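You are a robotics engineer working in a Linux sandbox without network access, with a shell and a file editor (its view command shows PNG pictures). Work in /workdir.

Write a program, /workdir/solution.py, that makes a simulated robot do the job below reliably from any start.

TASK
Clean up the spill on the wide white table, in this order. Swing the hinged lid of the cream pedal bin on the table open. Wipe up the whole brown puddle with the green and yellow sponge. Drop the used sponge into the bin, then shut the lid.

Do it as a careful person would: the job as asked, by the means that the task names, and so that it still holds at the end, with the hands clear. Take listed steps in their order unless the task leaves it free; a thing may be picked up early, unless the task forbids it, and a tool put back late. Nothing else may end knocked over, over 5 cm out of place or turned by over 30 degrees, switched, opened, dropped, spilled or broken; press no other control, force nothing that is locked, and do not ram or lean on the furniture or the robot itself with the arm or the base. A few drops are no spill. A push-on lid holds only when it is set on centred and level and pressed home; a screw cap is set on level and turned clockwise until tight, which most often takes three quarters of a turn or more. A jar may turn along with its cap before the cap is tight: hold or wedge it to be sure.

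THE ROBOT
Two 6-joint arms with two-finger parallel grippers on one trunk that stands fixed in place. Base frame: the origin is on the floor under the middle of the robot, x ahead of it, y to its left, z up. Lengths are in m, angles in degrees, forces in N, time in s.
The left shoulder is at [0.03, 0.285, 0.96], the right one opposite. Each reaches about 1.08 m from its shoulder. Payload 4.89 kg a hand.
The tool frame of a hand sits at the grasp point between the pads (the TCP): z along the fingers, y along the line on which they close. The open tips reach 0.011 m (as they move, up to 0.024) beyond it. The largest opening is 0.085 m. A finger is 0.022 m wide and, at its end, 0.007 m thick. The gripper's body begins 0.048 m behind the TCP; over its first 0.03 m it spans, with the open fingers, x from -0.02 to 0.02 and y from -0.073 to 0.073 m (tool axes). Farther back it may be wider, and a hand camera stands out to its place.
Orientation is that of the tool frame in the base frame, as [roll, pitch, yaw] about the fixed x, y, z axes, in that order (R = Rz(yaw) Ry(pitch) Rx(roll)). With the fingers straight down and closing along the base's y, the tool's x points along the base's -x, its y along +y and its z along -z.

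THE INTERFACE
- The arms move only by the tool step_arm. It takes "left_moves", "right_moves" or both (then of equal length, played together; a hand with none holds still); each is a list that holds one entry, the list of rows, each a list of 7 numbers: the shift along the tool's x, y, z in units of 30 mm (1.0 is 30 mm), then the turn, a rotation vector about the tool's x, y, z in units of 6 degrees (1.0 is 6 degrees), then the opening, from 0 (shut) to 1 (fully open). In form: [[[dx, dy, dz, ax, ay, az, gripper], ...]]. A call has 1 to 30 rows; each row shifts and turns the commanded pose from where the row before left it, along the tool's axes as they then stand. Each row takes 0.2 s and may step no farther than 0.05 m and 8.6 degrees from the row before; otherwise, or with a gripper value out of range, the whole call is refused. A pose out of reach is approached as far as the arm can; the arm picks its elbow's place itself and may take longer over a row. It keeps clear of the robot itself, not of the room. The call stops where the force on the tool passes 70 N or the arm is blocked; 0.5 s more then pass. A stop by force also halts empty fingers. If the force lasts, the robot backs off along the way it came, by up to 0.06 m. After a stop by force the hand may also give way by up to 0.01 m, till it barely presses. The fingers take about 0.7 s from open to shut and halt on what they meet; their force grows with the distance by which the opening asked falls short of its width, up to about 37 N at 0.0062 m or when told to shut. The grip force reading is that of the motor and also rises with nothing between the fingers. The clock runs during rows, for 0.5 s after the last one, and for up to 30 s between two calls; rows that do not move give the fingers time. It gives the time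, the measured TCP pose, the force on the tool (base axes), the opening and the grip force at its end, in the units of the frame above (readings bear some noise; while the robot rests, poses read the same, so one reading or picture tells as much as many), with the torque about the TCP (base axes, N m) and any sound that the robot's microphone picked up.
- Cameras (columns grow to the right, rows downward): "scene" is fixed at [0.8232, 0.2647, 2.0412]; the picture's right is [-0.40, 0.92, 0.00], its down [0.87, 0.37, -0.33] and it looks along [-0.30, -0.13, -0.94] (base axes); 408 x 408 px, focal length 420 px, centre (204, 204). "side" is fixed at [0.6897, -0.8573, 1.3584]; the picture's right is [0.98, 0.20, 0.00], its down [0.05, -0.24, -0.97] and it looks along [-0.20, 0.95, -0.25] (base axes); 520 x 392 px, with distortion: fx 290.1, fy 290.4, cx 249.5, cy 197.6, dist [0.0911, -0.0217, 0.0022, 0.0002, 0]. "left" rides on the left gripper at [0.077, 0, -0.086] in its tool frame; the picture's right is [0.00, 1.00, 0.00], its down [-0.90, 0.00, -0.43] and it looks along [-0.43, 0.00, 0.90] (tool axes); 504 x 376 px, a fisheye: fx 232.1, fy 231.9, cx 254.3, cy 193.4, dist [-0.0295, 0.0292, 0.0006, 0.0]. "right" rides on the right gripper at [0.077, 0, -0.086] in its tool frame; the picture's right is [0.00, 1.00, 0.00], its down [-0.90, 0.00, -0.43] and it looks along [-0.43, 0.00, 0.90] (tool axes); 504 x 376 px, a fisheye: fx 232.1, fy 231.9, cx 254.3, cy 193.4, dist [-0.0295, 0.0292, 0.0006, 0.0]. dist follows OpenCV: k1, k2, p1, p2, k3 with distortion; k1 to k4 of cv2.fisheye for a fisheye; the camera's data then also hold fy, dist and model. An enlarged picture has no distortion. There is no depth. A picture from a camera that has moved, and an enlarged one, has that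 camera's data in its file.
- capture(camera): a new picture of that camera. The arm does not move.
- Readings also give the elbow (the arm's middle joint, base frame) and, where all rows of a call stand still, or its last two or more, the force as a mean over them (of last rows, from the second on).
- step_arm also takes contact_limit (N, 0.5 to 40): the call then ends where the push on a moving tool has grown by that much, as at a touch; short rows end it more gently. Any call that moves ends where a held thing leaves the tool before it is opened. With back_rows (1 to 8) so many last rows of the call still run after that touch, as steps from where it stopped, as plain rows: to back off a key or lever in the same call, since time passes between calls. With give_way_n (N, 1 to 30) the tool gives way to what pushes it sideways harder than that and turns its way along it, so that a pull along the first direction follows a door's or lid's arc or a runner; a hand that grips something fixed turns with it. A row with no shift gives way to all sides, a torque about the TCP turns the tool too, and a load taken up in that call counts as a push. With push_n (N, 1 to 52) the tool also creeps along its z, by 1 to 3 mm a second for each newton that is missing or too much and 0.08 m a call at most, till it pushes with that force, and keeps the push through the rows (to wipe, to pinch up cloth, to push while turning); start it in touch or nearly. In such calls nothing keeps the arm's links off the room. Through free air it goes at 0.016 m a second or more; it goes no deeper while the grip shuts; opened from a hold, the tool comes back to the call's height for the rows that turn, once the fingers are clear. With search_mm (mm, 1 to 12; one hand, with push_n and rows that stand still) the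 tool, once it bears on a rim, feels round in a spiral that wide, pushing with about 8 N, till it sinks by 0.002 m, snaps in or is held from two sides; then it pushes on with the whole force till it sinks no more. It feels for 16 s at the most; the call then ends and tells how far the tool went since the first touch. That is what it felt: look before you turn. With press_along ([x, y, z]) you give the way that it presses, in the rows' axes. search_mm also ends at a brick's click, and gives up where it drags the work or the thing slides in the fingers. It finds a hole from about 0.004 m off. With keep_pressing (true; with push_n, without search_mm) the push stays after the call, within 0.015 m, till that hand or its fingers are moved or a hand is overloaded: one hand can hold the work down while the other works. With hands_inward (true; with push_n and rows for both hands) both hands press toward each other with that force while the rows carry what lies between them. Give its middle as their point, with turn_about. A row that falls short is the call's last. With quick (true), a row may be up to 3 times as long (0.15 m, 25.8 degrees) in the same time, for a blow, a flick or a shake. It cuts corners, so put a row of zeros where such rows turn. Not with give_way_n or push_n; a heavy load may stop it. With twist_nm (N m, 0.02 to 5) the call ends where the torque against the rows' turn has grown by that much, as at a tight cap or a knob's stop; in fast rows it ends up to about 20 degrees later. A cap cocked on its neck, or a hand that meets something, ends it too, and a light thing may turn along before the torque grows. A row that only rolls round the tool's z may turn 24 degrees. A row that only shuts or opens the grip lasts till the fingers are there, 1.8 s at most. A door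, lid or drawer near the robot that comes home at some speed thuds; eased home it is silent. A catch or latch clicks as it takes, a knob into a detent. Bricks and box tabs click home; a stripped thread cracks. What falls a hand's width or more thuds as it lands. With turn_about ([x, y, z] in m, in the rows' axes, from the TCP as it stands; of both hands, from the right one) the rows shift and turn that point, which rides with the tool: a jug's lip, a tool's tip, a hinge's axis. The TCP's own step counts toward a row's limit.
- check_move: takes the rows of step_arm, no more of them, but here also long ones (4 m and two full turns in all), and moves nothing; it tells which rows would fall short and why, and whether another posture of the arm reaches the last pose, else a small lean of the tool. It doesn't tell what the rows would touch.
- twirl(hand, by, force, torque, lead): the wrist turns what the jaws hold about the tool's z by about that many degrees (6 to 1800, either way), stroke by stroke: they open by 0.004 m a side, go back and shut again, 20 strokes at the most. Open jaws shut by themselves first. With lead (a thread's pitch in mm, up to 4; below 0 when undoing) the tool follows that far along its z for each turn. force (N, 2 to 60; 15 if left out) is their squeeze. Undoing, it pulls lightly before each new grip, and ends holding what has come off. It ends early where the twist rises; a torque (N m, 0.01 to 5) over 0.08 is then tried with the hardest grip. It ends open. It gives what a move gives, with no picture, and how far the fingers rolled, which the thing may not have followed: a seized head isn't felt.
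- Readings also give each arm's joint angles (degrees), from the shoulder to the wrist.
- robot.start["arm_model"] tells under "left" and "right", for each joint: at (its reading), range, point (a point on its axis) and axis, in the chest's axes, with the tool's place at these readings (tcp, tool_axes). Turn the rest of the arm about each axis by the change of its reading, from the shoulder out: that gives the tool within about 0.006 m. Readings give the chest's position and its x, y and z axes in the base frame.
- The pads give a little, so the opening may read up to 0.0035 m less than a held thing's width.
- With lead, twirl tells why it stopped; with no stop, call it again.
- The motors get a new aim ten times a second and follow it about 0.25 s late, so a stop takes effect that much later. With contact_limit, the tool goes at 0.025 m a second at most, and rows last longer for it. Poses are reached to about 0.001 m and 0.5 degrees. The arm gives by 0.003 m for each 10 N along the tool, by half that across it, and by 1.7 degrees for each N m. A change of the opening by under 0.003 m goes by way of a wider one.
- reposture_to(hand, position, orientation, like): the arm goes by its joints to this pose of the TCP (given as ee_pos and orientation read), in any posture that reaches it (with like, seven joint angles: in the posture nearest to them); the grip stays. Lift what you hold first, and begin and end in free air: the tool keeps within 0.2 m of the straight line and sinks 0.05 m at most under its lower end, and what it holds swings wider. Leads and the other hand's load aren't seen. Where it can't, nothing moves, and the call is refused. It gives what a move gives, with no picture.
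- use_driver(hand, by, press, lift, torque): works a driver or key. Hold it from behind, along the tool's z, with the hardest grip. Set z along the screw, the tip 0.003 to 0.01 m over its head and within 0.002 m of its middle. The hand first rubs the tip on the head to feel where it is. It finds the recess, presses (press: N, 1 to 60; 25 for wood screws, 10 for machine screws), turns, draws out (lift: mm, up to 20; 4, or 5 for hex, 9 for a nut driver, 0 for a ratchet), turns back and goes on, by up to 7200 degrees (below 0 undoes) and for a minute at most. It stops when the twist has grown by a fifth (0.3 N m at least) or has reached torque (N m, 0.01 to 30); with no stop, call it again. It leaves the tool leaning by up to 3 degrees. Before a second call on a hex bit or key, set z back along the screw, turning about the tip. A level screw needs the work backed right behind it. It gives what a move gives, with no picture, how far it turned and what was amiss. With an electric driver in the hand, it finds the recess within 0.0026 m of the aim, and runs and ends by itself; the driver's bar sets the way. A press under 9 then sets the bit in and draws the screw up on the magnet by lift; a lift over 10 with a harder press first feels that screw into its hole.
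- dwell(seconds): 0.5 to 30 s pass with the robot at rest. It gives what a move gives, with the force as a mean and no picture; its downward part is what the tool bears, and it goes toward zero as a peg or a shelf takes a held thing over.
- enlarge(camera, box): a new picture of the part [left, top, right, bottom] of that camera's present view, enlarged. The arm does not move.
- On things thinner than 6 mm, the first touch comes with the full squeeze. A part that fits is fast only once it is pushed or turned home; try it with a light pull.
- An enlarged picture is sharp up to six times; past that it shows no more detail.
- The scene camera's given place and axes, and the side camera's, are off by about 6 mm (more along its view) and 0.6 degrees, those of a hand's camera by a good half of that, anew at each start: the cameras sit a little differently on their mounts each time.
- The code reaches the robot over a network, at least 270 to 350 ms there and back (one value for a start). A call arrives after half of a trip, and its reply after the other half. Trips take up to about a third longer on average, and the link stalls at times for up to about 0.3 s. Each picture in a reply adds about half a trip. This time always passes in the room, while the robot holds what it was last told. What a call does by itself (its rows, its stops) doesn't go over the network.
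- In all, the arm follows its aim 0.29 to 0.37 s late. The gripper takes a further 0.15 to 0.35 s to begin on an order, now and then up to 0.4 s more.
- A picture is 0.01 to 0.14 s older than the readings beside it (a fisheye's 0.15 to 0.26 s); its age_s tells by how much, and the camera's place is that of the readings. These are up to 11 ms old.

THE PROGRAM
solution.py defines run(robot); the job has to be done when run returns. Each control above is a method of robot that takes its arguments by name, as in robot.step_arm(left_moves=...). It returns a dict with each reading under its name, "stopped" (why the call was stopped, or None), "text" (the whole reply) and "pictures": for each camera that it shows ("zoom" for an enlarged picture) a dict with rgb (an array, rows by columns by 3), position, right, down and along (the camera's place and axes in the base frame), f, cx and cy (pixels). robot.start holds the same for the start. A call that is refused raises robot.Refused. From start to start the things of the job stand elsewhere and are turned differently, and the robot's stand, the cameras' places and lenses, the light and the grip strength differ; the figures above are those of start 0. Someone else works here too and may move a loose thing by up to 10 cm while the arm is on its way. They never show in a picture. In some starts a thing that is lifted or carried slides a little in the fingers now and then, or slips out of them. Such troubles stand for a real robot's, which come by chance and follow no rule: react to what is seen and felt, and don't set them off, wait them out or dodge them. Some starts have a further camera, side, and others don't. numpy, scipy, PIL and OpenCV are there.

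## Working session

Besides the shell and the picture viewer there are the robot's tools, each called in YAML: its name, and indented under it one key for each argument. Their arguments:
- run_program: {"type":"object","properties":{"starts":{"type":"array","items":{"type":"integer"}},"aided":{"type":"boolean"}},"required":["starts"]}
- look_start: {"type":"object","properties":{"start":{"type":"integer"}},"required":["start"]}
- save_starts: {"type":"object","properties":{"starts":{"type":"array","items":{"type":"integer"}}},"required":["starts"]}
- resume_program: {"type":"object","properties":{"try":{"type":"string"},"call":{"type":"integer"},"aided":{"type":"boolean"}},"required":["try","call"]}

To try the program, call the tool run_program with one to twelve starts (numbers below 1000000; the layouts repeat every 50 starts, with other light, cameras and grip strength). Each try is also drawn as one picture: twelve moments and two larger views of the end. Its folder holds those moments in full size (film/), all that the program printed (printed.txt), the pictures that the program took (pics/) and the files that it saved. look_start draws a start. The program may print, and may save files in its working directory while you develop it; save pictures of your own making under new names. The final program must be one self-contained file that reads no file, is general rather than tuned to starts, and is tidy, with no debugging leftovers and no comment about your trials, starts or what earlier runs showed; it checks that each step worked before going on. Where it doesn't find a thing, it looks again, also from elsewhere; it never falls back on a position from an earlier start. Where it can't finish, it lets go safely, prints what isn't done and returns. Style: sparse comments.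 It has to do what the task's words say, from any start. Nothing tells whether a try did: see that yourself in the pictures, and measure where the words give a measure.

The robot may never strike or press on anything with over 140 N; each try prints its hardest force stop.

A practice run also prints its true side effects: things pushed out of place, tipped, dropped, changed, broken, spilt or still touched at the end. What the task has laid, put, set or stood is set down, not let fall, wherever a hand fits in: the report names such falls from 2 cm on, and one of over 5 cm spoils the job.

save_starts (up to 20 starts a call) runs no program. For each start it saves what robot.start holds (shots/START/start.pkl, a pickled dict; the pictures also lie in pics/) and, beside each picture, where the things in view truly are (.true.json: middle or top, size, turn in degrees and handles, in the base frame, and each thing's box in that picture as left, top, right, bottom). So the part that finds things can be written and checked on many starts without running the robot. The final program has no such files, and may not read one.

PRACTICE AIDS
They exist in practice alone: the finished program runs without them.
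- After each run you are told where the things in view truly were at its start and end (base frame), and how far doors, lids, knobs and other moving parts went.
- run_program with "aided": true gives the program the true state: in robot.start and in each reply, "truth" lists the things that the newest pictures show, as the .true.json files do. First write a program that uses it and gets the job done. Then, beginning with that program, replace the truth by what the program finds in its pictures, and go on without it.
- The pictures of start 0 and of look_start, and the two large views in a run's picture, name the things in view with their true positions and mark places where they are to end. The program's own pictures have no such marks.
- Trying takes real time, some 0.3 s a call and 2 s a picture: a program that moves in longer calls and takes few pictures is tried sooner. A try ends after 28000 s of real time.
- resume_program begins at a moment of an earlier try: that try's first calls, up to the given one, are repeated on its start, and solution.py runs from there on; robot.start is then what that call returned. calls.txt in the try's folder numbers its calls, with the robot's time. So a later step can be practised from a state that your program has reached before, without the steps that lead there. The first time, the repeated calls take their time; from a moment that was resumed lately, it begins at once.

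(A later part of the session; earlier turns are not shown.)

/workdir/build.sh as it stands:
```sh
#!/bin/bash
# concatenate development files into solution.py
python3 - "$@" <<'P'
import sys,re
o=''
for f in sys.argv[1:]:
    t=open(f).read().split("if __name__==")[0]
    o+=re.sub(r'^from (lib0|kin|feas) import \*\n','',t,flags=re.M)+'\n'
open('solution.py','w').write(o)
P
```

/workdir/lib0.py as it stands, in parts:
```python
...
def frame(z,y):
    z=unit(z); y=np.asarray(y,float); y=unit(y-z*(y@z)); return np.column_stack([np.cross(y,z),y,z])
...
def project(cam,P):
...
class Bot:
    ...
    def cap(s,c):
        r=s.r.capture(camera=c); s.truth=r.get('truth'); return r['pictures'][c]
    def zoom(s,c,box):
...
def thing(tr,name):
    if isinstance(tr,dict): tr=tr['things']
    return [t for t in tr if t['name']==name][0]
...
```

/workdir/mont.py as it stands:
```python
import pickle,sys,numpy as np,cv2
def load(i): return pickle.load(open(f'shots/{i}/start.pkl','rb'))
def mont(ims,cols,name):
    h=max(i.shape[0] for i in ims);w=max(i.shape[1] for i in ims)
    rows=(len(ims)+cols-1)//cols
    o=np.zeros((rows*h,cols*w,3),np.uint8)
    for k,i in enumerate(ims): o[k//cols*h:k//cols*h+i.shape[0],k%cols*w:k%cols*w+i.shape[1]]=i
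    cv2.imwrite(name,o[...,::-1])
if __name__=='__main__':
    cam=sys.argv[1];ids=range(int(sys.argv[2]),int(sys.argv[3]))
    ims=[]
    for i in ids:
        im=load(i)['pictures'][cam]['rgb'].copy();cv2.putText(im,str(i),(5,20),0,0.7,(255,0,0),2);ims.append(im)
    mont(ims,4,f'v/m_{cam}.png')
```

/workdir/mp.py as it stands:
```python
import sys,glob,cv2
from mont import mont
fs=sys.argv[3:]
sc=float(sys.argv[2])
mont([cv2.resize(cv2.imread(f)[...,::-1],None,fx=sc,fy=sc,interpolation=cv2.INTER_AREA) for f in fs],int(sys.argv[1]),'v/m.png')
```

View /workdir/v/m.png

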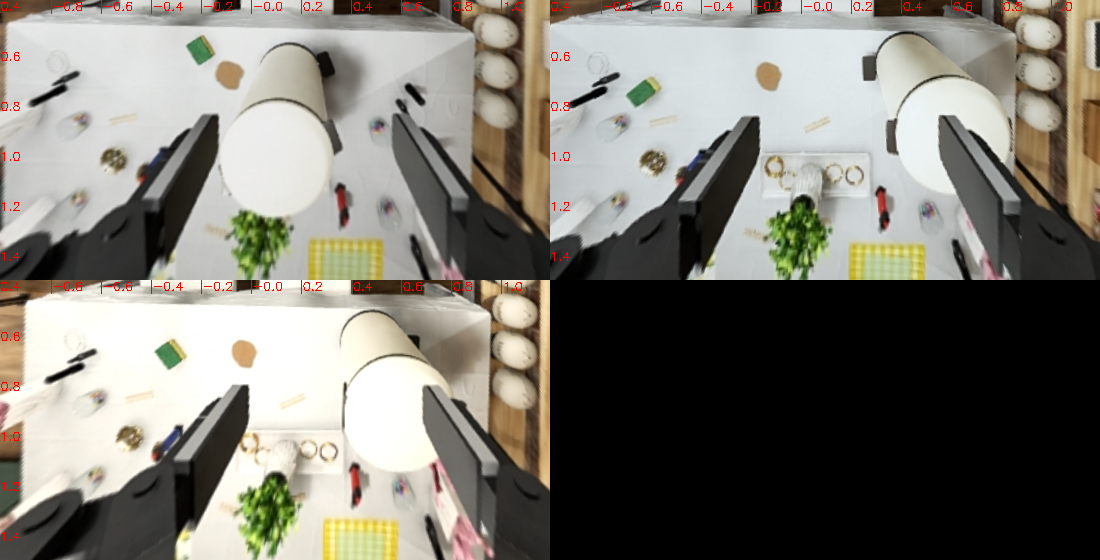

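```bash
cd /workdir; cat > p1.py <<'E'
"""Open the pedal bin, wipe up the puddle, drop the sponge into the bin and shut the lid.

Lengths are in metres and angles in degrees, in the base frame unless named otherwise.
"""
from dataclasses import dataclass, replace

import cv2
import numpy as np
from scipy.ndimage import map_coordinates
from scipy.optimize import minimize
from scipy.spatial.transform import Rotation

UP = np.array([0.0, 0.0, 1.0])

# Sizes of the things of the job.
TABLE_Z = 0.745
SPONGE_LENGTH, SPONGE_WIDTH, SPONGE_HEIGHT = 0.09, 0.06, 0.032
BIN_RADIUS, RIM_Z, HINGE_Z = 0.126, 1.09, 1.094
TAB_Z, TAB_REACH, TAB_HALF_WIDTH = 1.096, 0.145, 0.0375
LID_OPEN = 90.0

# Sizes and joint ranges of the arms.
SIDE = {"left": 1, "right": -1}
UPPER_ARM, FOREARM, WRIST_OFFSET, WRIST_LINK, HAND_LENGTH = 0.425, 0.392, 0.134, 0.1, 0.242
JOINT_MIN = np.array([-170.0, -95.0, 2.0, -66.0, -170.0, -175.0])
JOINT_MAX = np.array([170.0, 112.0, 164.0, 273.0, 170.0, 175.0])
FULL_OPENING, FINGER_TIP = 0.085, 0.023
CAMERA_AT, CAMERA_TILT = np.array([0.077, 0.0, -0.086]), 25.5

CAGE_OPENING = 0.04
SPONGE_GRIP = 0.042


class Failed(Exception):
    """A step of the job could not be done."""


# ---------------------------------------------------------------- geometry

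def sin(degrees):
    return np.sin(np.radians(degrees))


def cos(degrees):
    return np.cos(np.radians(degrees))


def norm(v):
    return np.linalg.norm(v, axis=-1)


def dot(a, b):
    return (a * b).sum(-1)


def col(a):
    return np.asarray(a, float)[..., None]


def vec(*parts):
    return np.stack(np.broadcast_arrays(*parts), -1).astype(float)


def ramp(x, start, end):
    return np.clip((np.asarray(x, float) - start) / (end - start), 0, 1)


def level(heading):
    return vec(cos(heading), sin(heading), 0)


def bearing(v):
    return np.degrees(np.arctan2(v[..., 1], v[..., 0]))


def tool_axes(z, y):
    return np.stack(np.broadcast_arrays(np.cross(y, z), y, z), -1)


def turned(v, axis, angle):
    return (v * col(cos(angle)) + np.cross(axis, v) * col(sin(angle))
            + axis * col(dot(axis, v) * (1 - cos(angle))))


def pointing_down(yaw, lean=0.0, toward=0.0):
    """Tool axes with the camera on the side `yaw` and the fingers leaning toward a heading."""
    axis = level(np.add(toward, -90))
    return tool_axes(turned(-UP, axis, lean), turned(level(np.add(yaw, -90)), axis, lean))


def outside(*gaps):
    """Signed distance to a solid, from the distances beyond each of its faces."""
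    gaps = vec(*gaps)
    return norm(np.maximum(gaps, 0)) + np.minimum(gaps.max(-1), 0)


# ---------------------------------------------------------------- arm model

def shoulder(hand):
    return np.array([0.06, 0.42 * SIDE[hand], 0.96])


def joints_for(hand, position, axes):
    """Joint angles in the elbow-up posture; NaN where the pose is out of reach."""
    side, x, z = SIDE[hand], axes[..., 0], axes[..., 2]
    wrist = position - HAND_LENGTH * z - shoulder(hand)
    with np.errstate(invalid="ignore", divide="ignore"):
        swing = bearing(wrist) + side * np.degrees(np.arcsin(WRIST_OFFSET / norm(wrist[..., :2])))
        ahead, across = level(swing), level(swing + 90)
        link = np.cross(z, across)
        link /= col(norm(link))
        end = wrist - WRIST_LINK * link
        far, high = dot(end, ahead), end[..., 2]
        elbow = np.arccos((far ** 2 + high ** 2 - UPPER_ARM ** 2 - FOREARM ** 2) / (2 * UPPER_ARM * FOREARM))
        lift = np.arctan2(far, high) - np.arctan2(FOREARM * np.sin(elbow), UPPER_ARM + FOREARM * np.cos(elbow))
        pitch = lift + elbow - np.arctan2(-link[..., 2], dot(link, ahead))
        yaw = np.arccos(np.clip(-side * dot(z, across), -1, 1))
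        roll = side * np.arctan2(dot(np.cross(link, x), z), -dot(link, x))
    q = np.degrees(vec(-side * np.radians(swing), lift, elbow, pitch, yaw, roll))
    q[..., 3] = (q[..., 3] + 76) % 360 - 76
    return q


def arm_frames(hand, q):
    """Tool position and axes, and the arm's joint places and directions."""
    side = SIDE[hand]
    ahead, across = level(-side * q[..., 0]), level(90 - side * q[..., 0])
    slope = q[..., 1] + q[..., 2]
    elbow = shoulder(hand) + UPPER_ARM * (col(sin(q[..., 1])) * ahead + col(cos(q[..., 1])) * UP)
    end = elbow + FOREARM * (col(sin(slope)) * ahead + col(cos(slope)) * UP)
    link = turned(ahead, across, slope - q[..., 3])
    z = col(sin(q[..., 4])) * np.cross(across, link) - side * col(cos(q[..., 4])) * across
    x = turned(-link, z, -side * q[..., 5])
    position = end - side * WRIST_OFFSET * across + WRIST_LINK * link + HAND_LENGTH * z
    return position, tool_axes(z, np.cross(z, x)), (elbow, end, -side * across, link)


def tool_pose(hand, q):
    return arm_frames(hand, q)[:2]


def arm_spheres(hand, q):
    """Spheres that cover the upper arm, the forearm and the wrist, as (centres, radii) each."""
    position, axes, (elbow, end, inward, link) = arm_frames(hand, q)
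    root, bend = shoulder(hand) + 0 * elbow, end + WRIST_OFFSET * inward
    upper = [root - 0.1 * UP, root] + [root + k * (elbow - root) + 0.138 * inward for k in np.linspace(0, 1, 7)]
    fore = [elbow + k * (end - elbow) for k in np.linspace(0, 1, 8)]
    wrist = [end - 0.02 * inward, end + 0.065 * inward, bend - 0.025 * link, bend + 0.04 * link]
    wrist += [position - k * axes[..., 2] for k in (0.265, 0.21)]
    return [(np.stack(part, -2), np.full(len(part), radius))
            for part, radius in ((upper, 0.068), (fore, 0.055), (wrist, 0.05))]


def hand_spheres(position, axes, opening, fingers=True, sponge=False):
    half = opening / 2
    parts = [(0, 0, -0.17, 0.045), (0, 0, -0.135, 0.045), (0, 0, -0.1, 0.042),
             (0.082, 0, -0.097, 0.033), (0.05, 0, -0.125, 0.025)]
    for s in (-1, 1):
        parts.append((0, s * (0.03 + half / 2), -0.072, 0.026))
        if fingers:
            parts += [(0, s * (half + 0.013), -0.036, 0.022), (0, s * (half + 0.003), -0.008, 0.013),
                      (0, s * (half + 0.003), 0.011, 0.013)]
        if sponge:
            parts += [(x, s * 0.014, 0.018, 0.022) for x in (-0.028, 0, 0.028)]
    parts = np.array(parts)
    return position[..., None, :] + parts[:, :3] @ np.swapaxes(axes, -1, -2), parts[:, 3]


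def joined(parts):
    return np.concatenate([p[0] for p in parts], -2), np.concatenate([p[1] for p in parts])


def gap_between(a, b):
    return (norm(a[0][..., :, None, :] - b[0][..., None, :, :]) - a[1][:, None] - b[1]).min((-1, -2))


def posture_ease(q):
    """1 or more for a relaxed posture, 0 at the margin of a joint limit or a singularity."""
    ease = np.minimum.reduce([(np.minimum(q - JOINT_MIN, JOINT_MAX - q).min(-1) - 4) / 20,
                              (q[..., 2] - 12) / 25, (78 - abs(q[..., 4] - 90)) / 25])
    return np.nan_to_num(ease, nan=-9)


# ---------------------------------------------------------------- room model

def lid_top(radius):
    """Height of the lid's upper face over the middle of the tab."""
    return np.where(radius < BIN_RADIUS + 0.002, 0.011 + 0.018 * (1 - (radius / BIN_RADIUS) ** 2), 0.003)


@dataclass(frozen=True)
class Bin:
    centre: np.ndarray
    heading: float  # from the hinge to the tab
    angle: float = 0.0

    def lid_frame(self):
        """Middle of the lid, and its axes: toward the tab, along the hinge, out of its top."""
        front, across = level(self.heading), level(self.heading + 90)
        out, top = turned(front, -across, self.angle), turned(UP, -across, self.angle)
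        hinge = vec(*self.centre, HINGE_Z) - BIN_RADIUS * front
        return hinge + BIN_RADIUS * out + (TAB_Z - HINGE_Z) * top, tool_axes(top, across)

    def distance(self, points):
        offset, z = points - vec(*self.centre, 0), points[..., 2]
        front, across = offset @ level(self.heading), abs(offset @ level(self.heading + 90))
        wall = outside(abs(np.hypot(front, across) - 0.12) - 0.008, z - HINGE_Z)
        pedal = outside(abs(front - 0.15) - 0.028, across - 0.048, z - 0.8)
        hinge = outside(abs(front + 0.128) - 0.014, across - 0.04, abs(z - 1.08) - 0.03)
        middle, axes = self.lid_frame()
        r, t, n = np.moveaxis((points - middle[..., None, :]) @ axes, -1, 0)
        radius = np.hypot(r, t)
        lid = outside(radius - BIN_RADIUS, -n - 0.004, n - lid_top(np.minimum(radius, BIN_RADIUS)))
        tab = outside(abs(r - 0.13) - 0.016, abs(t) - TAB_HALF_WIDTH, abs(n) - 0.003)
        return np.minimum.reduce([wall, pedal, hinge, lid, tab])


@dataclass(frozen=True)
class Room:
    """What one arm has to keep clear of."""
    hand: str
    bin: Bin
    other_arm: tuple
    opening: float = FULL_OPENING
    sponge: bool = False
    fingers: bool = True
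    work_spots: tuple = ()  # where the hand may come down to the table

    def bounds(self, points):
        x, y, z = np.moveaxis(points, -1, 0)
        floor = 0.88 + 0.12 * ramp(x, 0.7, 0.9)
        for spot in self.work_spots:
            floor = np.minimum(floor, TABLE_Z - 0.05 + 2 * np.maximum(norm(points[..., :2] - spot) - 0.13, 0))
        mast = outside(abs(x + 0.07) - 0.07, abs(y) - 0.04 - 0.08 * ramp(z, 1.3, 1.4), z - 1.6)
        return np.minimum.reduce([z - floor, 1.79 - z, 0.95 - abs(y), mast])

    def clearance(self, q):
        upper, fore, wrist = arm_spheres(self.hand, q)
        hand = hand_spheres(*tool_pose(self.hand, q), self.opening, self.fingers, self.sponge)
        centres, radii = moving = joined([(upper[0][..., 3:, :], upper[1][3:]), fore, wrist, hand])
        gaps = [(np.minimum(self.bounds(centres), self.bin.distance(centres)) - radii).min(-1),
                gap_between(moving, self.other_arm) - 0.03,
                gap_between(joined([wrist, hand]), upper) - 0.01, gap_between(hand, fore) - 0.005]
        return np.nan_to_num(np.minimum.reduce(gaps), nan=-1)


def whole_arm(hand, q):
    return joined(arm_spheres(hand, q) + [hand_spheres(*tool_pose(hand, q), FULL_OPENING)])


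# ---------------------------------------------------------------- planning

def best_poses(room, low, high, build, samples=3000):
    """Search parameters for the pose sequence that the arm follows with the most room to spare.

    build(parameters) gives positions, axes, an ease of its own and a cost. Returns the
    candidates that work, best first, as (score, parameters).
    """
    rng = np.random.default_rng(0)
    low, high = np.array(low, float), np.array(high, float)
    kept, kept_scores, kept_ease = np.empty((0, len(low))), np.empty(0), np.empty(0)
    trial = rng.uniform(low, high, (samples, len(low)))
    for spread in (0.15, 0.1, 0.06, 0.03, 0):
        position, axes, ease, cost = build(trial)
        q = joints_for(room.hand, position, axes)
        ease = np.minimum(np.minimum(ease, 1), posture_ease(q).min(1))
        jump = np.nan_to_num(abs(np.diff(q, axis=1))).max((1, 2), initial=0)
        ease = np.minimum(ease, (45 - jump) / 15)
        pick = np.argsort(cost - ease)[:max(300, 4000 // q.shape[1])]
        ease = np.minimum(ease[pick], (room.clearance(q[pick]).min(1) - 0.008) / 0.03)
        kept, kept_ease = np.vstack([kept, trial[pick]]), np.append(kept_ease, ease)
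        kept_scores = np.append(kept_scores, ease - cost[pick] - (ease <= 0))
        order = np.argsort(-kept_scores)
        seeds = kept[rng.choice(order[:40], samples // 3)]
        trial = np.clip(seeds + spread * (high - low) * rng.normal(size=seeds.shape), low, high)
    return [(kept_scores[i], kept[i]) for i in order if kept_ease[i] > 0]


def between(start, end, step):
    count = int(np.ceil(abs(end - start).max() / step))
    return start + col(np.linspace(0, 1, count + 1)) * (end - start)


def find_path(room, start, goal):
    """Joint waypoints from start to goal that keep clear of the room, or None."""
    ends = np.array([start, goal])
    end_gap, end_ease = room.clearance(ends) - 0.003, posture_ease(ends) - 0.02

    def is_free(a, b):
        q = between(a, b, 1.5)
        leeway = ramp(abs(q[:, None] - ends).max(-1), 4, 20)
        gap = np.minimum((end_gap + 0.04 * leeway).min(1), 0.03)
        ease = np.minimum((end_ease + 0.3 * leeway).min(1), 0.2)
        return (posture_ease(q) >= ease).all() and (room.clearance(q) >= gap).all()

    def trace(tree, index):
        return [] if index is None else trace(tree, tree[index][1]) + [tree[index][0]]

    def nearest(tree, q):
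        return int(norm((np.array([node[0] for node in tree]) - q) * [2, 2, 1.5, 1, 1, 0.5]).argmin())

    if is_free(start, goal):
        return [start, goal]
    rng = np.random.default_rng(0)
    low, high = ends.min(0) - 45, ends.max(0) + 45
    trees = [[(start, None)], [(goal, None)]]
    for attempt in range(2500):
        grown, other = trees[attempt % 2], trees[1 - attempt % 2]
        aim = rng.uniform(low, high)
        parent = nearest(grown, aim)
        q = grown[parent][0]
        q = q + (aim - q) * min(1, rng.uniform(8, 35) / abs(aim - q).max())
        if not is_free(grown[parent][0], q):
            continue
        grown.append((q, parent))
        meet = nearest(other, q)
        if is_free(q, other[meet][0]):
            path = trace(grown, len(grown) - 1) + trace(other, meet)[::-1]
            break
    else:
        return None
    path = path[::-1] if attempt % 2 else path
    for _ in range(60):
        if len(path) == 2:
            break
        i, j = sorted(rng.choice(len(path) - 1, 2, replace=False))
        a, b = (path[k] + rng.uniform() * (path[k + 1] - path[k]) for k in (i, j))
        if is_free(a, b):
            path = path[:i + 1] + [a, b] + path[j + 1:]
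    short = [0]
    while short[-1] < len(path) - 1:
        i = short[-1]
        short.append(next(j for j in range(len(path) - 1, i, -1) if j == i + 1 or is_free(path[i], path[j])))
    return [path[i] for i in short]


def cage_poses(bin_, style, angle, slack=0.0, back=0.0):
    """Poses with the lid's tab loose between the fingers, and the play that it has there.

    style holds the hand's turn and pitch against the shut and the open lid, its roll against the
    open lid and the camera's side. The lid lies on the lower finger at slack 0 and is midway
    between the fingers at 0.5; back draws the hand off along the fingers.
    """
    turn0, turn1, pitch0, pitch1, roll, side = np.moveaxis(style[..., None], -2, 0)
    part = np.asarray(angle) / LID_OPEN
    turn, pitch = turn0 + part * (turn1 - turn0), pitch0 + part * (pitch1 - pitch0)
    ahead = vec(-cos(turn), sin(turn), 0)
    z = col(cos(pitch)) * ahead - col(sin(pitch)) * UP
    y = turned(col(sin(pitch)) * ahead + col(cos(pitch)) * UP, z, part * roll)
    pad = np.array([(x, 0, -d) for x in (-0.011, 0, 0.011) for d in np.linspace(0, 0.06, 16)])
    pad = pad @ np.swapaxes(tool_axes(z, y), -1, -2)
    lower, upper = (pad + s * CAGE_OPENING / 2 * y[..., None, :] for s in (-1, 1))

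    both = ramp(angle, 15, 60)
    lead = (2 * both * (pitch < 0) - 1) * CAGE_OPENING / 2 * sin(pitch)
    t = -(0.018 + lead) * sin(turn) - 0.01 * sin(2 * turn)
    depth = col(BIN_RADIUS + 0.0055 - 0.011 * ramp(angle, 8, 30))
    r_lower, r_upper = ((np.sqrt(np.maximum(depth ** 2 - (f[..., 1] + col(t)) ** 2, 0)) - f[..., 0]).max(-1)
                        for f in (lower, upper))
    tip = vec(r_lower + both * np.minimum(r_upper - r_lower, 0), t, 0)

    def over_lid(finger):
        r, t, n = np.moveaxis(finger + tip[..., None, :], -1, 0)
        radius = np.hypot(r, t)
        return (radius < BIN_RADIUS + 0.002) | ((r < TAB_REACH + 0.002) & (abs(t) < TAB_HALF_WIDTH + 0.002)), n, radius

    covered, n, _ = over_lid(lower)
    support = np.where(covered, n, -0.1).max(-1) + 0.003
    covered, n, radius = over_lid(upper)
    play = np.where(covered, n - lid_top(radius), 0.04).min(-1) - support
    tip[..., 2] = -support - slack * play
    middle, lid = replace(bin_, angle=np.asarray(angle, float)).lid_frame()
    local = tip - z * col(FINGER_TIP + np.asarray(back))
    return middle + (lid @ local[..., None])[..., 0], lid @ tool_axes(z, y * col(np.where(side < 0, -1, 1))), play


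def lid_styles(room):
    """Ways in which this hand can swing the lid all the way, best first."""
    angle = np.array([0, 0, *np.linspace(0, LID_OPEN, 10), LID_OPEN])
    slack = np.array([0.5, 0.5] + [0] * 10 + [0.5])
    back = np.array([0.055] + [0] * 11 + [0.055])

    def build(style):
        position, axes, play = cage_poses(room.bin, style, angle, slack, back)
        twist = abs(style[:, 1] - style[:, 0]) / 2 + abs(style[:, 2:4]).sum(1) + 1.5 * abs(style[:, 4])
        return position, axes, (play.min(1) - 0.012) / 0.012, twist / 250

    swinging = replace(room, bin=replace(room.bin, angle=angle), opening=CAGE_OPENING, fingers=False)
    return best_poses(swinging, [-85, -85, 0, -50, -30, -1], [85, 85, 35, 35, 30, 1], build)


def drop_pose(bin_, choice):
    """The pose with the held sponge over the bin's mouth."""
    off, heading, height, yaw, lean, toward = np.moveaxis(choice, -1, 0)
    axes = pointing_down(yaw, lean, toward)
    sponge = vec(*bin_.centre, RIM_Z) + col(off) * level(heading) + col(height) * UP
    return sponge - 0.02 * axes[..., 2], axes


def drop_choices(room):
    def build(choice):
        position, axes = drop_pose(room.bin, choice[:, None])
        cost = 8 * choice[:, 0] + 3 * abs(choice[:, 2]) + choice[:, 4] / 300
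        return position, axes, (0.45 - abs(axes[:, 0, 2, 1])) / 0.25, cost

    holding = replace(room, opening=FULL_OPENING, sponge=True)
    return best_poses(holding, [0, -270, -0.02, -270, 0, -180], [0.045, 270, 0.09, 270, 80, 180], build, 20000)
E
cat > lay.py <<'E'
import pickle,json,numpy as np
def truth(i):
    th={}
    for c in ('scene','right','left','side'):
        for t in json.load(open(f'shots/{i}/pics/000_{c}.true.json'))['things']: th[t['name']]=t
    b=th['pedal bin']; l=th['pedal bin lid']
    d=np.array(l['handles'][0])-l['pivot']
    return np.array(b['centre'][:2]),np.degrees(np.arctan2(d[1],d[0])),th['sponge']
E
cat > t1.py <<'E'
from p1 import *
from lay import truth
import time,sys
PARK={h:joints_for(h,np.array([0.36,0.55*s,1.3]),pointing_down(180)) for h,s in SIDE.items()}
print(PARK)
oth={'left':'right','right':'left'}
print(joints_for('left',np.array([0.4018,0.3339,1.0954]),Rotation.from_euler('xyz',[179.7,30.4,-171.0],degrees=True).as_matrix()), tool_pose('right',np.array([29.6,15.1,21.1,36.2,90,29.6])))
np.set_printoptions(precision=2,suppress=True,linewidth=200)
for i in range(40):
    c,th,sp=truth(i); o=f'{i} {c} {th:.0f}'; t=time.time()
    for h in SIDE:
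        room=Room(h,Bin(c,th),whole_arm(oth[h],PARK[oth[h]]))
        r=lid_styles(room); o+=f' | {h[0]} '+(f'{r[0][0]:.2f} {r[0][1].round().astype(int)[:5]}' if r else '-')
    for h in SIDE:
        r=drop_choices(Room(h,Bin(c,th,90.),whole_arm(oth[h],PARK[oth[h]]))); o+=f' | drop {h[0]} '+(f'{r[0][0]:.2f} {r[0][1][[0,2,4]]}' if r else '-')
    print(o,'%.1fs'%(time.time()-t),flush=True)
E
python3 t1.py
```

```text
{'left': array([-47.62357207, -20.39256207,  82.45824903,  62.06568696,
        90.        , -47.62357207]), 'right': array([-47.62357207, -20.39256207,  82.45824903,  62.06568696,
        90.        , -47.62357207])}
[ -7.37461005 -39.66472903 134.58382385 125.30169032  91.1223303
   1.40214194] (array([ 0.37833013, -0.08505086,  1.44465431]), array([[-1.00000000e+00,  1.61029189e-33, -3.02452163e-17],
       [ 1.02634165e-48,  1.00000000e+00,  5.32412091e-17],
       [ 3.02452163e-17,  5.32412091e-17, -1.00000000e+00]]))
0 [0.66 0.17] 111 | l 0.77 [-82 -48   7   0  -2] | r 0.42 [-85 -72  15  -2 -25] | drop l 1.00 [ 0. -0.  0.] | drop r 0.74 [ 0.    0.07 18.14] 5.3s
1 [0.62 0.19] -91 | l 0.46 [80 75 17  0 20] | r 0.63 [ 74  73   3 -16   7] | drop l 0.82 [ 0.    0.02 34.18] | drop r 0.97 [0.  0.  8.2] 5.1s
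2 [0.62 0.27] 118 | l 0.83 [ 48 -33   0  -1   0] | r -0.13 [-85 -85  32  -5 -13] | drop l 1.00 [0. 0. 0.] | drop r 0.74 [ 0.    0.04 40.97] 5.0s
3 [0.66 0.21] -79 | l 0.06 [74 77 23  3 19] | r 0.71 [ 79  75   0 -10  14] | drop l 0.76 [ 0.    0.04 39.15] | drop r 0.95 [ 0.    0.   15.38] 4.7s
4 [0.64 0.37] -157 | l 0.56 [ -1  22  10 -18   0] | r - | drop l 1.00 [0. 0. 0.] | drop r 0.80 [ 0.    0.01 49.27] 5.0s
5 [0.62 0.35] -74 | l 0.27 [80 73 15  1 16] | r - | drop l 0.78 [ 0.    0.04 27.06] | drop r 0.87 [ 0.    0.   36.49] 4.9s
6 [0.63 0.23] 82 | l 0.94 [  2 -20   1  -1   1] | r - | drop l 1.00 [0. 0. 0.] | drop r 0.30 [ 0.03  0.09 21.67] 5.1s
7 [0.68 0.2 ] 82 | l 0.85 [  7 -23   4  -9  -2] | r - | drop l 1.00 [0. 0. 0.] | drop r 0.33 [ 0.02  0.09 22.29] 5.1s
8 [0.61 0.42] -88 | l 0.87 [77 50  5 -4  1] | r - | drop l 0.95 [ 0.    0.   14.19] | drop r 0.75 [ 0.    0.03 52.66] 5.1s
9 [0.61 0.45] 90 | l 0.53 [-33 -36  13  -6   1] | r - | drop l 1.00 [ 0. -0.  0.] | drop r 0.08 [ 0.    0.01 61.88] 5.3s
10 [0.65 0.16] 148 | l 0.59 [-40 -48  13 -20   0] | r 0.99 [-65 -64   0   1   0] | drop l 1.00 [ 0. -0.  0.] | drop r 0.97 [ 0.   -0.    8.12] 4.9s
11 [0.64 0.38] -72 | l 0.36 [85 80 18 -1 19] | r - | drop l 0.82 [ 0.    0.02 31.06] | drop r 0.78 [ 0.    0.02 48.03] 5.1s
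12 [0.63 0.22] -82 | l 0.11 [79 77 14  1 18] | r 0.66 [ 72  71   0 -15   9] | drop l 0.79 [ 0.    0.03 36.7 ] | drop r 0.95 [ 0.    0.   13.75] 5.0s
13 [0.62 0.27] -87 | l 0.62 [85 57 12  2 14] | r 0.14 [ 63  73   5 -28   4] | drop l 0.84 [ 0.    0.02 29.24] | drop r 0.94 [ 0.   -0.   18.83] 4.9s
14 [0.63 0.2 ] -131 | l 0.91 [55 48  5 -3  6] | r - | drop l 1.00 [ 0. -0.  0.] | drop r 0.96 [ 0.    0.   10.57] 4.9s
15 [0.61 0.33] 8 | l 0.79 [-75 -74   8  -4   0] | r - | drop l 0.94 [ 0.    0.   18.92] | drop r 0.87 [ 0.    0.   37.88] 5.1s
16 [0.63 0.27] -31 | l -0.00 [67 36 24  1 -1] | r 0.60 [72 69  0  0 -3] | drop l 0.83 [ 0.    0.01 43.91] | drop r 0.93 [ 0.   -0.   20.34] 4.9s
17 [0.59 0.32] -78 | l 0.22 [79 69 16  1 14] | r 0.11 [ 61  72   3 -29   1] | drop l 0.79 [ 0.    0.04 23.66] | drop r 0.92 [ 0.    0.   23.37] 5.0s
18 [0.62 0.36] -89 | l 0.86 [83 56  5  0  7] | r - | drop l 0.94 [ 0.    0.   19.22] | drop r 0.86 [ 0.    0.   39.34] 5.4s
19 [0.61 0.34] 42 | l 0.85 [-48 -47   8  -9  -2] | r - | drop l 0.96 [ 0.   0.  13.3] | drop r 0.43 [ 0.    0.03 59.94] 5.6s
20 [0.65 0.19] 94 | l 0.88 [ 25 -29   1  -1  -1] | r -0.05 [-73 -78  25   3 -26] | drop l 1.00 [0. 0. 0.] | drop r 0.58 [ 0.01  0.09 21.57] 5.2s
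21 [0.71 0.3 ] 92 | l 0.80 [  4 -25   7 -10  -3] | r - | drop l 1.00 [ 0. -0.  0.] | drop r 0.28 [ 0.04  0.06 52.38] 5.6s
22 [0.66 0.37] -78 | l 0.71 [85 59  7  0 16] | r - | drop l 0.88 [ 0.    0.01 27.54] | drop r 0.78 [ 0.    0.01 51.97] 5.6s
23 [0.62 0.4 ] -105 | l 0.83 [ 57  61   9 -10  -1] | r - | drop l 1.00 [ 0.   -0.    1.38] | drop r 0.77 [ 0.    0.02 49.39] 6.1s
24 [0.62 0.16] -49 | l 0.02 [67 60 25  6  1] | r 0.80 [69 64  3  1  2] | drop l 0.80 [ 0.    0.02 43.43] | drop r 0.98 [ 0.   -0.    4.94] 6.2s
25 [0.6  0.24] 16 | l 0.84 [-61 -53   9 -11   0] | r - | drop l 0.94 [ 0.    0.   17.04] | drop r 0.85 [ 0.    0.01 39.16] 6.3s
26 [0.62 0.24] 40 | l 0.95 [-39 -37   2  -1  -2] | r - | drop l 0.97 [ 0.    0.   10.24] | drop r 0.45 [ 0.01  0.03 59.65] 6.4s
27 [0.63 0.11] -84 | l 0.00 [36 36 24 -5 -1] | r 0.97 [61 60  3 -1  2] | drop l 0.71 [ 0.    0.08 14.26] | drop r 1.00 [0. 0. 0.] 6.0s
28 [0.63 0.37] -123 | l 0.78 [41 40  9 -7  0] | r - | drop l 1.00 [ 0. -0.  0.] | drop r 0.82 [ 0.    0.01 41.16] 5.9s
29 [0.65 0.19] 163 | l 0.40 [-21 -49   8 -25   0] | r 0.98 [-62 -65   0   0  -2] | drop l 1.00 [ 0. -0.  0.] | drop r 0.96 [ 0.   -0.   12.14] 5.8s
30 [0.69 0.35] 177 | l 0.42 [-24 -49   3 -24   1] | r - | drop l 1.00 [0. 0. 0.] | drop r 0.75 [ 0.    0.02 52.59] 6.0s
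31 [0.69 0.3 ] -95 | l 0.86 [82 49  0  0  9] | r - | drop l 0.94 [ 0.    0.   19.02] | drop r 0.82 [ 0.    0.01 44.8 ] 6.0s
32 [0.78 0.38] -89 | l 0.82 [78 58  1  0 13] | r - | drop l 0.93 [ 0.   -0.   20.39] | drop r 0.26 [ 0.04  0.06 61.25] 6.1s
33 [0.61 0.25] 59 | l 0.99 [-21 -22   0   0   1] | r - | drop l 0.99 [ 0.   -0.    2.16] | drop r 0.06 [ 0.02  0.04 60.5 ] 6.4s
34 [0.61 0.48] 87 | l 0.47 [-43 -44  15  -2   0] | r - | drop l 1.00 [ 0.   -0.    0.11] | drop r -0.43 [ 0.02  0.02 69.13] 6.2s
35 [0.6  0.23] -107 | l 0.91 [80 59  4  0  4] | r - | drop l 0.95 [ 0.   -0.   15.51] | drop r 0.96 [ 0.    0.   11.49] 5.6s
36 [0.61 0.17] -104 | l 0.77 [84 64  6 -1 14] | r 0.40 [ 60  61   0 -26   3] | drop l 0.91 [ 0.    0.   22.85] | drop r 0.99 [0.   0.   4.05] 4.9s
37 [0.66 0.37] -171 | l 0.48 [-17  39   9 -18   2] | r - | drop l 1.00 [0. 0. 0.] | drop r 0.79 [ 0.    0.01 47.85] 5.4s
38 [0.62 0.17] 62 | l 0.97 [ -8 -20   0  -1   1] | r - | drop l 1.00 [0. 0. 0.] | drop r -0.01 [0.04 0.09 6.29] 5.1s
39 [0.62 0.21] 34 | l 0.88 [-43 -41   3  -4  -1] | r - | drop l 0.96 [ 0.   -0.   11.51] | drop r 0.63 [ 0.01  0.03 54.47] 5.3s
```

```bash
cd /workdir; cat >> p1.py <<'E'


def view_pose(target, choice):
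    """The pose in which the hand's camera sees the target, a little above the fingers."""
    distance, yaw, lean, toward = np.moveaxis(choice, -1, 0)
    sight = pointing_down(yaw, lean, toward)
    y = sight[..., 1]
    axes = tool_axes(turned(sight[..., 2], y, CAMERA_TILT - 14), y)
    return target - col(distance) * sight[..., 2] - axes @ CAMERA_AT, axes


def view_choices(room, start, target, near, far, wanted=-UP, steepest=50):
    """Views of the target from a distance between near and far, best along the wanted direction."""
    def build(choice):
        position, axes = view_pose(target, choice[:, None])
        sight = pointing_down(*choice[:, 1:].T)[..., 2]
        way = np.nan_to_num(abs(joints_for(room.hand, position, axes)[:, 0] - start)).max(-1)
        return position, axes, 1, 1.5 * norm(sight - wanted) + choice[:, 0] - near + way / 600

    return best_poses(room, [near, -270, 0, -270], [far, 270, steepest, 270], build, 4500)
E
cat > p2.py <<'E'
from p1 import *


# ---------------------------------------------------------------- moving

class Arms:
    """The robot's arms, moved through poses in the base frame."""

    def __init__(self, robot):
        self.robot = robot
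        self.reading = robot.start
        self.aim = {hand: self.pose(hand) for hand in SIDE}
        self.opening = {hand: min(self.reading[f"{hand}_opening"], FULL_OPENING) for hand in SIDE}

    def pose(self, hand):
        axes = Rotation.from_euler("xyz", self.reading[f"{hand}_orientation"], degrees=True).as_matrix()
        return np.array(self.reading[f"{hand}_ee_pos"]), axes

    def joints(self, hand):
        return np.delete(self.reading[f"{hand}_joint angles"], 2)

    def follow(self, hand, poses, step=0.045, turn=8.0, **options):
        """Go through the poses in straight lines. False if the robot stopped on the way."""
        position, axes = self.aim[hand]
        rows = []
        for next_position, next_axes in poses:
            shift, spin = next_position - position, Rotation.from_matrix(axes.T @ next_axes).as_rotvec(degrees=True)
            count = max(1, int(np.ceil(max(norm(shift) / step, norm(spin) / turn))))
            for _ in range(count):
                row = [*(shift @ axes / count / 0.03), *(spin / count / 6), self.opening[hand] / FULL_OPENING]
                rows.append([float(value) for value in row])
                axes = axes @ Rotation.from_rotvec(spin / count, degrees=True).as_matrix()
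            position, axes = next_position, next_axes
        for first in range(0, len(rows), 30):
            self.reading = self.robot.step_arm(**{f"{hand}_moves": [rows[first:first + 30]]}, **options)
            if self.reading["stopped"]:
                self.aim[hand] = self.pose(hand)
                return False
        on_course = "push_n" not in options and self.is_at(hand, (position, axes), 0.0025, 0.8)
        self.aim[hand] = (position, axes) if on_course else self.pose(hand)
        return True

    def is_at(self, hand, pose, distance=0.008, angle=3.0):
        position, axes = self.pose(hand)
        twist = np.degrees(Rotation.from_matrix(axes.T @ pose[1]).magnitude())
        return norm(position - pose[0]) < distance and twist < angle

    def shift(self, hand, by, **options):
        position, axes = self.aim[hand]
        return self.follow(hand, [(position + by, axes)], **options)

    def grip(self, hand, opening):
        if opening != self.opening[hand]:
            self.opening[hand] = opening
            self.follow(hand, [self.aim[hand]] * 2)

    def follow_joints(self, hand, path):
        poses = []
        for start, end in zip(path, path[1:]):
            q = between(start, end, 0.25)
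            position, axes = tool_pose(hand, q)
            spin = Rotation.from_matrix(np.swapaxes(axes[:-1], 1, 2) @ axes[1:]).magnitude()
            effort = np.maximum(norm(np.diff(position, axis=0)) / 0.042, np.maximum(np.degrees(spin), 0.25) / 7.5)
            total = np.cumsum(effort)
            marks = np.linspace(0, total[-1], int(np.ceil(total[-1])) + 1)[1:]
            picked = np.minimum(np.searchsorted(total, marks) + 1, len(q) - 1)
            poses += [(position[i], axes[i]) for i in [*picked, -1]]
        return self.follow(hand, poses[:-1], step=0.049, turn=8.5)

    def capture(self, camera):
        return self.robot.capture(camera=camera)["pictures"][camera]
E
cat > e5.py <<'E'
from lib0 import *
import time
OTHER={'left':'right','right':'left'}
def run(robot):
    a=Arms(robot)
    lid=thing(robot.start['truth'],'pedal bin lid')
    c=np.array(thing(robot.start['truth'],'pedal bin')['centre'][:2]); th=float(bearing(np.array(lid['handles'][0])-lid['pivot']))
    B=Bin(c,th)
    def room(h,**kw): return Room(h,B,whole_arm(OTHER[h],a.joints(OTHER[h])),opening=a.opening[h],**kw)
    def go(h,pose,tag,**kw):
        q=joints_for(h,*pose); t=time.time(); path=find_path(room(h,**kw),a.joints(h),q)
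        assert path is not None,tag
        ok=a.follow_joints(h,path); p,R=a.pose(h)
        print(tag,h,len(path),ok or a.reading['stopped'],'t',a.reading['t'],'err',((p-pose[0])*1000).round(1),np.degrees(Rotation.from_matrix(R.T@pose[1]).magnitude()).round(1),'dq',abs(a.joints(h)-q).max().round(1))
    def zoom(h,P,r):
        cam=a.capture(h); u=project(cam,P); s=cam['f']*r/norm(P-cam['position'])
        rep=robot.enlarge(camera=h,box=[int(max(0,u[0]-s)),int(max(0,u[1]-s)),int(min(504,u[0]+s)),int(min(376,u[1]+s))])
        try: print('   lid',thing(rep['truth'],'pedal bin lid')['now'],thing(rep['truth'],'pedal bin')['centre'],thing(rep['truth'],'pedal bin')['yaw'])
        except Exception: pass
    def look(h,P,near,far,tag,r,**kw):
        v=view_choices(room(h),a.joints(h),P,near,far,**kw); print(tag,round(v[0][0],2),v[0][1].round(2)); go(h,view_pose(P,v[0][1]),tag); zoom(h,P,r)
    park={h:(np.array([0.38,0.5*s,1.3]),pointing_down(180)) for h,s in SIDE.items()}
    go('right',park['right'],'park')
    tab=vec(*c,TAB_Z)+0.125*level(th)
    look('left',tab,0.2,0.35,'tab',0.1,wanted=pointing_down(0,15,th+180)[:,2])
    best={h:lid_styles(Room(h,B,whole_arm(OTHER[h],joints_for(OTHER[h],*park[OTHER[h]])))) for h in SIDE}
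    h=max(SIDE,key=lambda h:best[h][0][0] if best[h] else -9); st=best[h][0][1]; print(h,best[h][0])
    if h=='right': go('left',park['left'],'park')
    def poses(ang,slack=0.,back=0.):
        p,R,_=cage_poses(B,st,np.array(ang,float),slack,back); return list(zip(p,R))
    def rep(tag,ok): print(tag,ok or a.reading['stopped'],a.reading['t'],a.reading[h+'_ft_force'],[l for l in a.reading['text'].split('\n') if 'heard' in l],[t['now'] for t in a.reading['truth'] if t['name']=='pedal bin lid'])
    a.grip(h,CAGE_OPENING)
    go(h,poses([0],.5,.055)[0],'pre'); a.capture(h)
    rep('in',a.follow(h,poses([0],.5),step=0.005,contact_limit=3))
    rep('open',a.follow(h,poses([0,2,*np.arange(5,81,4),84,86.5,88.5,90,90])))
    rep('out',a.follow(h,poses([90],.5)+poses([90],.5,.055),step=0.012)); a.capture(h)
    B=replace(B,angle=90.); a.grip(h,FULL_OPENING)
    look('left' if h=='left' else 'right',vec(*c,RIM_Z),0.28,0.45,'inside',0.17)
    go(h,poses([90],.5,.055)[0],'pre2')
    rep('in',a.follow(h,poses([90],.5),step=0.005,contact_limit=3)); a.grip(h,CAGE_OPENING)
    rep('down',a.follow(h,poses([*np.arange(90,60,-2.5),*np.arange(60,5,-4)])))
    rep('home',a.follow(h,poses([5,3.5,2.5,*np.arange(2,-1.6,-0.25)],np.linspace(0,0,18))))
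    rep('out',a.follow(h,poses([0],.5)+poses([0],.5,.055),step=0.012))
    B=replace(B,angle=0.); zoom(OTHER[h],vec(*c,1.0),0.3)
E
sed -i 's/(lib0|kin|feas)/(lib0|kin|feas|p1|p2|p3|p4)/' build.sh; ./build.sh lib0.py p1.py p2.py e5.py
```

```text
(no output)
```

run_program:
  starts: [30,5,15,27]
  aided: true

```text
start 30: the program ran to its end; ended at 67 s after 23 calls; force stops 0; side effects: sponge was laid on the spill, not wiped over it; picture: runs/007_start30/film.png
truly, at the start (base frame, m): pedal bin lid middle [0.691, 0.351, 1.108], turned to -0.0 degrees (shut 0.0, open 94.0); sponge middle [0.831, -0.128, 0.761]; pedal bin middle [0.692, 0.351, 0.917], turned -93.0 degrees
truly, at the end (base frame, m): pedal bin lid middle [0.691, 0.351, 1.108], turned to -0.0 degrees (shut 0.0, open 94.0); sponge middle [0.831, -0.128, 0.761]; pedal bin middle [0.692, 0.351, 0.917], turned -93.0 degrees; pedal middle [0.542, 0.36, 0.784], turned to -0.0 degrees (shut 0.0, open 6.0)
truly, parts that move: pedal bin lid turns from 0 (shut) to 94 (open) degrees: -0 at the start, -0 to 90.2 on the way, -0 at the end; pedal turns from 0 (shut) to 6 (open) degrees: -0 at the start, -0 to -0 on the way, -0 at the end
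park right 3 True t 3.8 err [ 1.3  0.7 -1.3] 0.2 dq 0.2
tab 0.92 [ 2.0000e-01  2.0504e+02  1.4970e+01 -3.0400e+00]
tab left 2 True t 7.4 err [-1.3  1.3 -1.9] 0.3 dq 0.3
   lid -0.0 [0.692, 0.351, 0.917] -93.0
left (np.float64(0.42207811164340103), array([-23.58476705, -48.86407463,   3.38751195, -23.90879686,
         1.21862973,  -0.13748393]))
pre left 7 True t 20.7 err [ 1.4 -2.3  0.5] 0.2 dq 0.3
in True 24.4 [1.1, 0.9, 0.6] [] [-0.0]
open True 30.6 [0.4, -0.5, -0.1] [] [90.2]
out True 32.8 [-0.4, 0.0, 0.5] [] [90.2]
inside 0.9 [  0.28 -31.63   0.   209.1 ]
inside left 5 True t 41.1 err [-0.9 -0.8 -0.3] 0.5 dq 0.6
   lid 90.2 [0.692, 0.351, 0.917] -93.0
pre2 left 5 True t 47.5 err [-1.1 -1.3  1.9] 0.4 dq 0.5
in True 50.8 [-0.8, -0.1, 0.4] [] [90.2]
down True 59.0 [0.2, 0.2, -1.8] [] [7.5]
home True 63.6 [-0.4, 0.7, -0.4] [] [-0.0]
out True 65.8 [-0.1, 0.1, -0.1] [] [-0.0]
   lid -0.0 [0.692, 0.351, 0.917] -93.0

start 5: the program ran to its end; ended at 64 s after 23 calls; force stops 0; side effects: sponge was laid on the spill, not wiped over it; picture: runs/007_start5/film.png
truly, at the start (base frame, m): pedal bin lid middle [0.616, 0.347, 1.108], turned to -0.0 degrees (shut 0.0, open 94.0); sponge middle [0.523, -0.332, 0.761]; pedal bin middle [0.616, 0.348, 0.917], turned 16.0 degrees
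truly, at the end (base frame, m): pedal bin lid middle [0.616, 0.347, 1.108], turned to -0.0 degrees (shut 0.0, open 94.0); sponge middle [0.523, -0.332, 0.761]; pedal bin middle [0.616, 0.348, 0.917], turned 16.0 degrees; pedal middle [0.657, 0.204, 0.784], turned to -0.0 degrees (shut 0.0, open 6.0)
truly, parts that move: pedal bin lid turns from 0 (shut) to 94 (open) degrees: -0 at the start, -0 to 90.8 on the way, -0 at the end; pedal turns from 0 (shut) to 6 (open) degrees: -0 at the start, -0 to -0 on the way, -0 at the end
park right 2 True t 3.3 err [-0.8  0.  -0.6] 0.2 dq 0.3
tab 0.9 [   0.2  -123.4    15.24  106.58]
tab left 2 True t 7.4 err [ 1.4 -0.1 -1.2] 0.2 dq 0.2
   lid -0.0 [0.616, 0.348, 0.917] 16.0
left (np.float64(0.26871561452862286), array([80.00973086, 73.30197394, 14.98578314,  0.56226163, 16.1851434 ,
       -0.22302615]))
pre left 3 True t 18.9 err [ 1.2  1.  -0.3] 0.2 dq 0.6
in True 22.7 [0.6, 0.9, 0.4] [] [-0.0]
open True 28.9 [-0.4, 0.2, -0.1] [] [90.8]
out True 31.1 [0.0, -0.3, -0.3] [] [90.8]
inside 0.78 [  0.34 -72.96   0.   159.25]
inside left 4 True t 39.2 err [-0.1 -0.4  0.9] 0.2 dq 0.2
   lid 90.8 [0.616, 0.348, 0.917] 16.0
pre2 left 3 True t 44.7 err [-1.5 -1.3  0.1] 0.3 dq 0.3
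in True 47.9 [0.5, -0.3, 0.1] [] [90.8]
down True 56.4 [0.0, 0.3, -1.5] [] [7.1]
home True 61.0 [-0.8, -0.3, 0.1] [] [-0.0]
out True 63.2 [0.2, -1.0, 0.4] [] [-0.0]
   lid -0.0 [0.616, 0.348, 0.917] 16.0

start 15: the program ran to its end; ended at 64 s after 23 calls; force stops 0; side effects: sponge was laid on the spill, not wiped over it; picture: runs/007_start15/film.png
truly, at the start (base frame, m): pedal bin lid middle [0.612, 0.327, 1.108], turned to -0.0 degrees (shut 0.0, open 94.0); sponge middle [0.75, -0.139, 0.761]; pedal bin middle [0.611, 0.327, 0.917], turned 98.0 degrees
truly, at the end (base frame, m): pedal bin lid middle [0.612, 0.327, 1.108], turned to -0.0 degrees (shut 0.0, open 94.0); sponge middle [0.75, -0.139, 0.761]; pedal bin middle [0.611, 0.327, 0.917], turned 98.0 degrees; pedal middle [0.759, 0.348, 0.784], turned to -0.0 degrees (shut 0.0, open 6.0); tissue pompom middle [0.929, 0.675, 0.863], turned 10.0 degrees; resin bottle cap middle [0.772, 0.653, 0.806], turned 39.0 degrees; ultraviolet torch button middle [0.713, 0.692, 0.838], slid to -0.0 (shut 0.0, open 0.002); clear tub middle [0.866, 0.567, 0.77], turned 0.0 degrees; glass bead middle [0.875, 0.55, 0.754], turned 0.0 degrees; small resin bottle middle [0.772, 0.653, 0.77], turned 39.0 degrees; ultraviolet torch middle [0.713, 0.692, 0.79], turned 61.0 degrees; dotted gift bag middle [0.925, 0.675, 0.81], turned 10.0 degrees; boxwood posy middle [1.034, 0.154, 0.88], turned 0.0 degrees
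truly, parts that move: pedal bin lid turns from 0 (shut) to 94 (open) degrees: -0 at the start, -0 to 90.4 on the way, -0 at the end; pedal turns from 0 (shut) to 6 (open) degrees: -0 at the start, -0 to -0 on the way, -0 at the end; ultraviolet torch button slides from 0 (shut) to 2 (open) mm: -0 at the start, -0 to -0 on the way, -0 at the end
park right 2 True t 3.2 err [ 0.3  0.  -0.5] 0.3 dq 0.2
tab 0.82 [   0.2   -56.75   15.4  -171.89]
tab left 2 True t 8.4 err [-1.   0.7 -0.7] 0.1 dq 0.3
   lid -0.0 [0.611, 0.327, 0.917] 98.0
left (np.float64(0.7874735866582959), array([-75.22363231, -73.95627288,   7.66570189,  -4.01252178,
         0.40184601,   0.22649286]))
pre left 4 True t 18.3 err [-0.   0.6  0.1] 0.1 dq 0.1
in True 22.2 [1.3, 0.0, -0.8] [] [-0.0]
open True 28.4 [-0.6, -0.2, -0.4] [] [90.4]
out True 30.9 [-0.9, -0.1, 0.7] [] [90.4]
inside 0.92 [   0.28  212.62    0.   -254.29]
inside left 5 True t 39.0 err [-0.  -0.4  1.8] 0.4 dq 0.8
   lid 90.4 [0.611, 0.327, 0.917] 98.0
pre2 left 3 True t 44.1 err [ 0.6 -0.8  1. ] 0.4 dq 0.3
in True 47.2 [0.3, 0.7, 0.5] [] [90.4]
down True 55.6 [-0.3, 0.1, -1.2] [] [7.2]
home True 60.1 [0.2, -0.6, -0.9] [] [-0.0]
out True 62.3 [0.2, -0.2, -0.4] [] [-0.0]
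   lid -0.0 [0.611, 0.327, 0.917] 98.0

start 27: the program ran to its end; ended at 68 s after 24 calls; force stops 0; side effects: sponge was laid on the spill, not wiped over it; picture: runs/007_start27/film.png
truly, at the start (base frame, m): pedal bin lid middle [0.63, 0.105, 1.108], turned to -0.0 degrees (shut 0.0, open 94.0); sponge middle [0.785, -0.297, 0.761]; pedal bin middle [0.63, 0.106, 0.917], turned 6.0 degrees
truly, at the end (base frame, m): pedal bin lid middle [0.63, 0.105, 1.108], turned to -0.0 degrees (shut 0.0, open 94.0); sponge middle [0.785, -0.297, 0.761]; pedal bin middle [0.63, 0.106, 0.917], turned 6.0 degrees; pedal middle [0.645, -0.043, 0.784], turned to -0.0 degrees (shut 0.0, open 6.0)
truly, parts that move: pedal bin lid turns from 0 (shut) to 94 (open) degrees: -0 at the start, -0 to 89.1 on the way, -0 at the end; pedal turns from 0 (shut) to 6 (open) degrees: -0 at the start, -0 to -0 on the way, -0 at the end
park right 2 True t 2.9 err [ 0.5 -0.1 -0.4] 0.2 dq 0.2
tab 0.83 [ 2.0000e-01 -7.8880e+01  1.4860e+01 -2.6464e+02]
tab left 2 True t 7.5 err [-0.4  0.3  0. ] 0.3 dq 0.5
   lid -0.0 [0.63, 0.106, 0.917] 6.0
right (np.float64(0.9685486319059461), array([61.10799915, 60.38500152,  2.64820049, -1.23412287,  2.4126799 ,
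       -0.54768375]))
park left 2 True t 16.7 err [-0.5 -0.3  0.4] 0.2 dq 0.1
pre right 2 True t 24.4 err [-0.7  0.6  0.5] 0.2 dq 0.4
in True 28.1 [-0.7, -0.6, -0.3] [] [-0.0]
open True 34.3 [0.1, -0.1, 4.7] [] [89.1]
out True 36.4 [0.4, -0.5, -0.2] [] [87.1]
inside 0.87 [ 0.28  6.57  1.7  62.73]
inside right 5 True t 43.6 err [-0.3  0.1 -0. ] 0.4 dq 0.4
   lid 87.1 [0.63, 0.106, 0.917] 6.0
pre2 right 5 True t 48.3 err [ 0.4 -0.2 -0.2] 0.3 dq 0.3
in True 51.5 [0.4, 0.1, -0.3] [] [87.1]
down True 59.8 [-1.5, 0.2, -1.3] [] [7.0]
home True 64.4 [-1.2, -0.7, -0.2] [] [-0.0]
out True 66.6 [0.7, -1.2, 0.9] [] [-0.0]
   lid -0.0 [0.63, 0.106, 0.917] 6.0
```

```bash
cd /workdir; ls -d runs/*
```

```text
runs/003_start37
runs/004_start14
runs/005_start4
runs/006_start4
runs/007_start15
runs/007_start27
runs/007_start30
runs/007_start5
```

```bash
cd /workdir; ls runs/007_start30/pics | grep png | tr '\n' ' '; L=""; for s in 30 5 15 27; do L="$L $(ls runs/007_start$s/pics/*.png | grep -v 000_ | sed -n '2p;3p;6p;8p')"; done; python3 mp.py 4 0.8 $L
```

```text
000_left.png 000_right.png 000_scene.png 000_side.png 004_left.png 005_zoom.png 010_left.png 015_left.png 019_left.png 020_zoom.png 031_right.png 032_zoom.png 
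```

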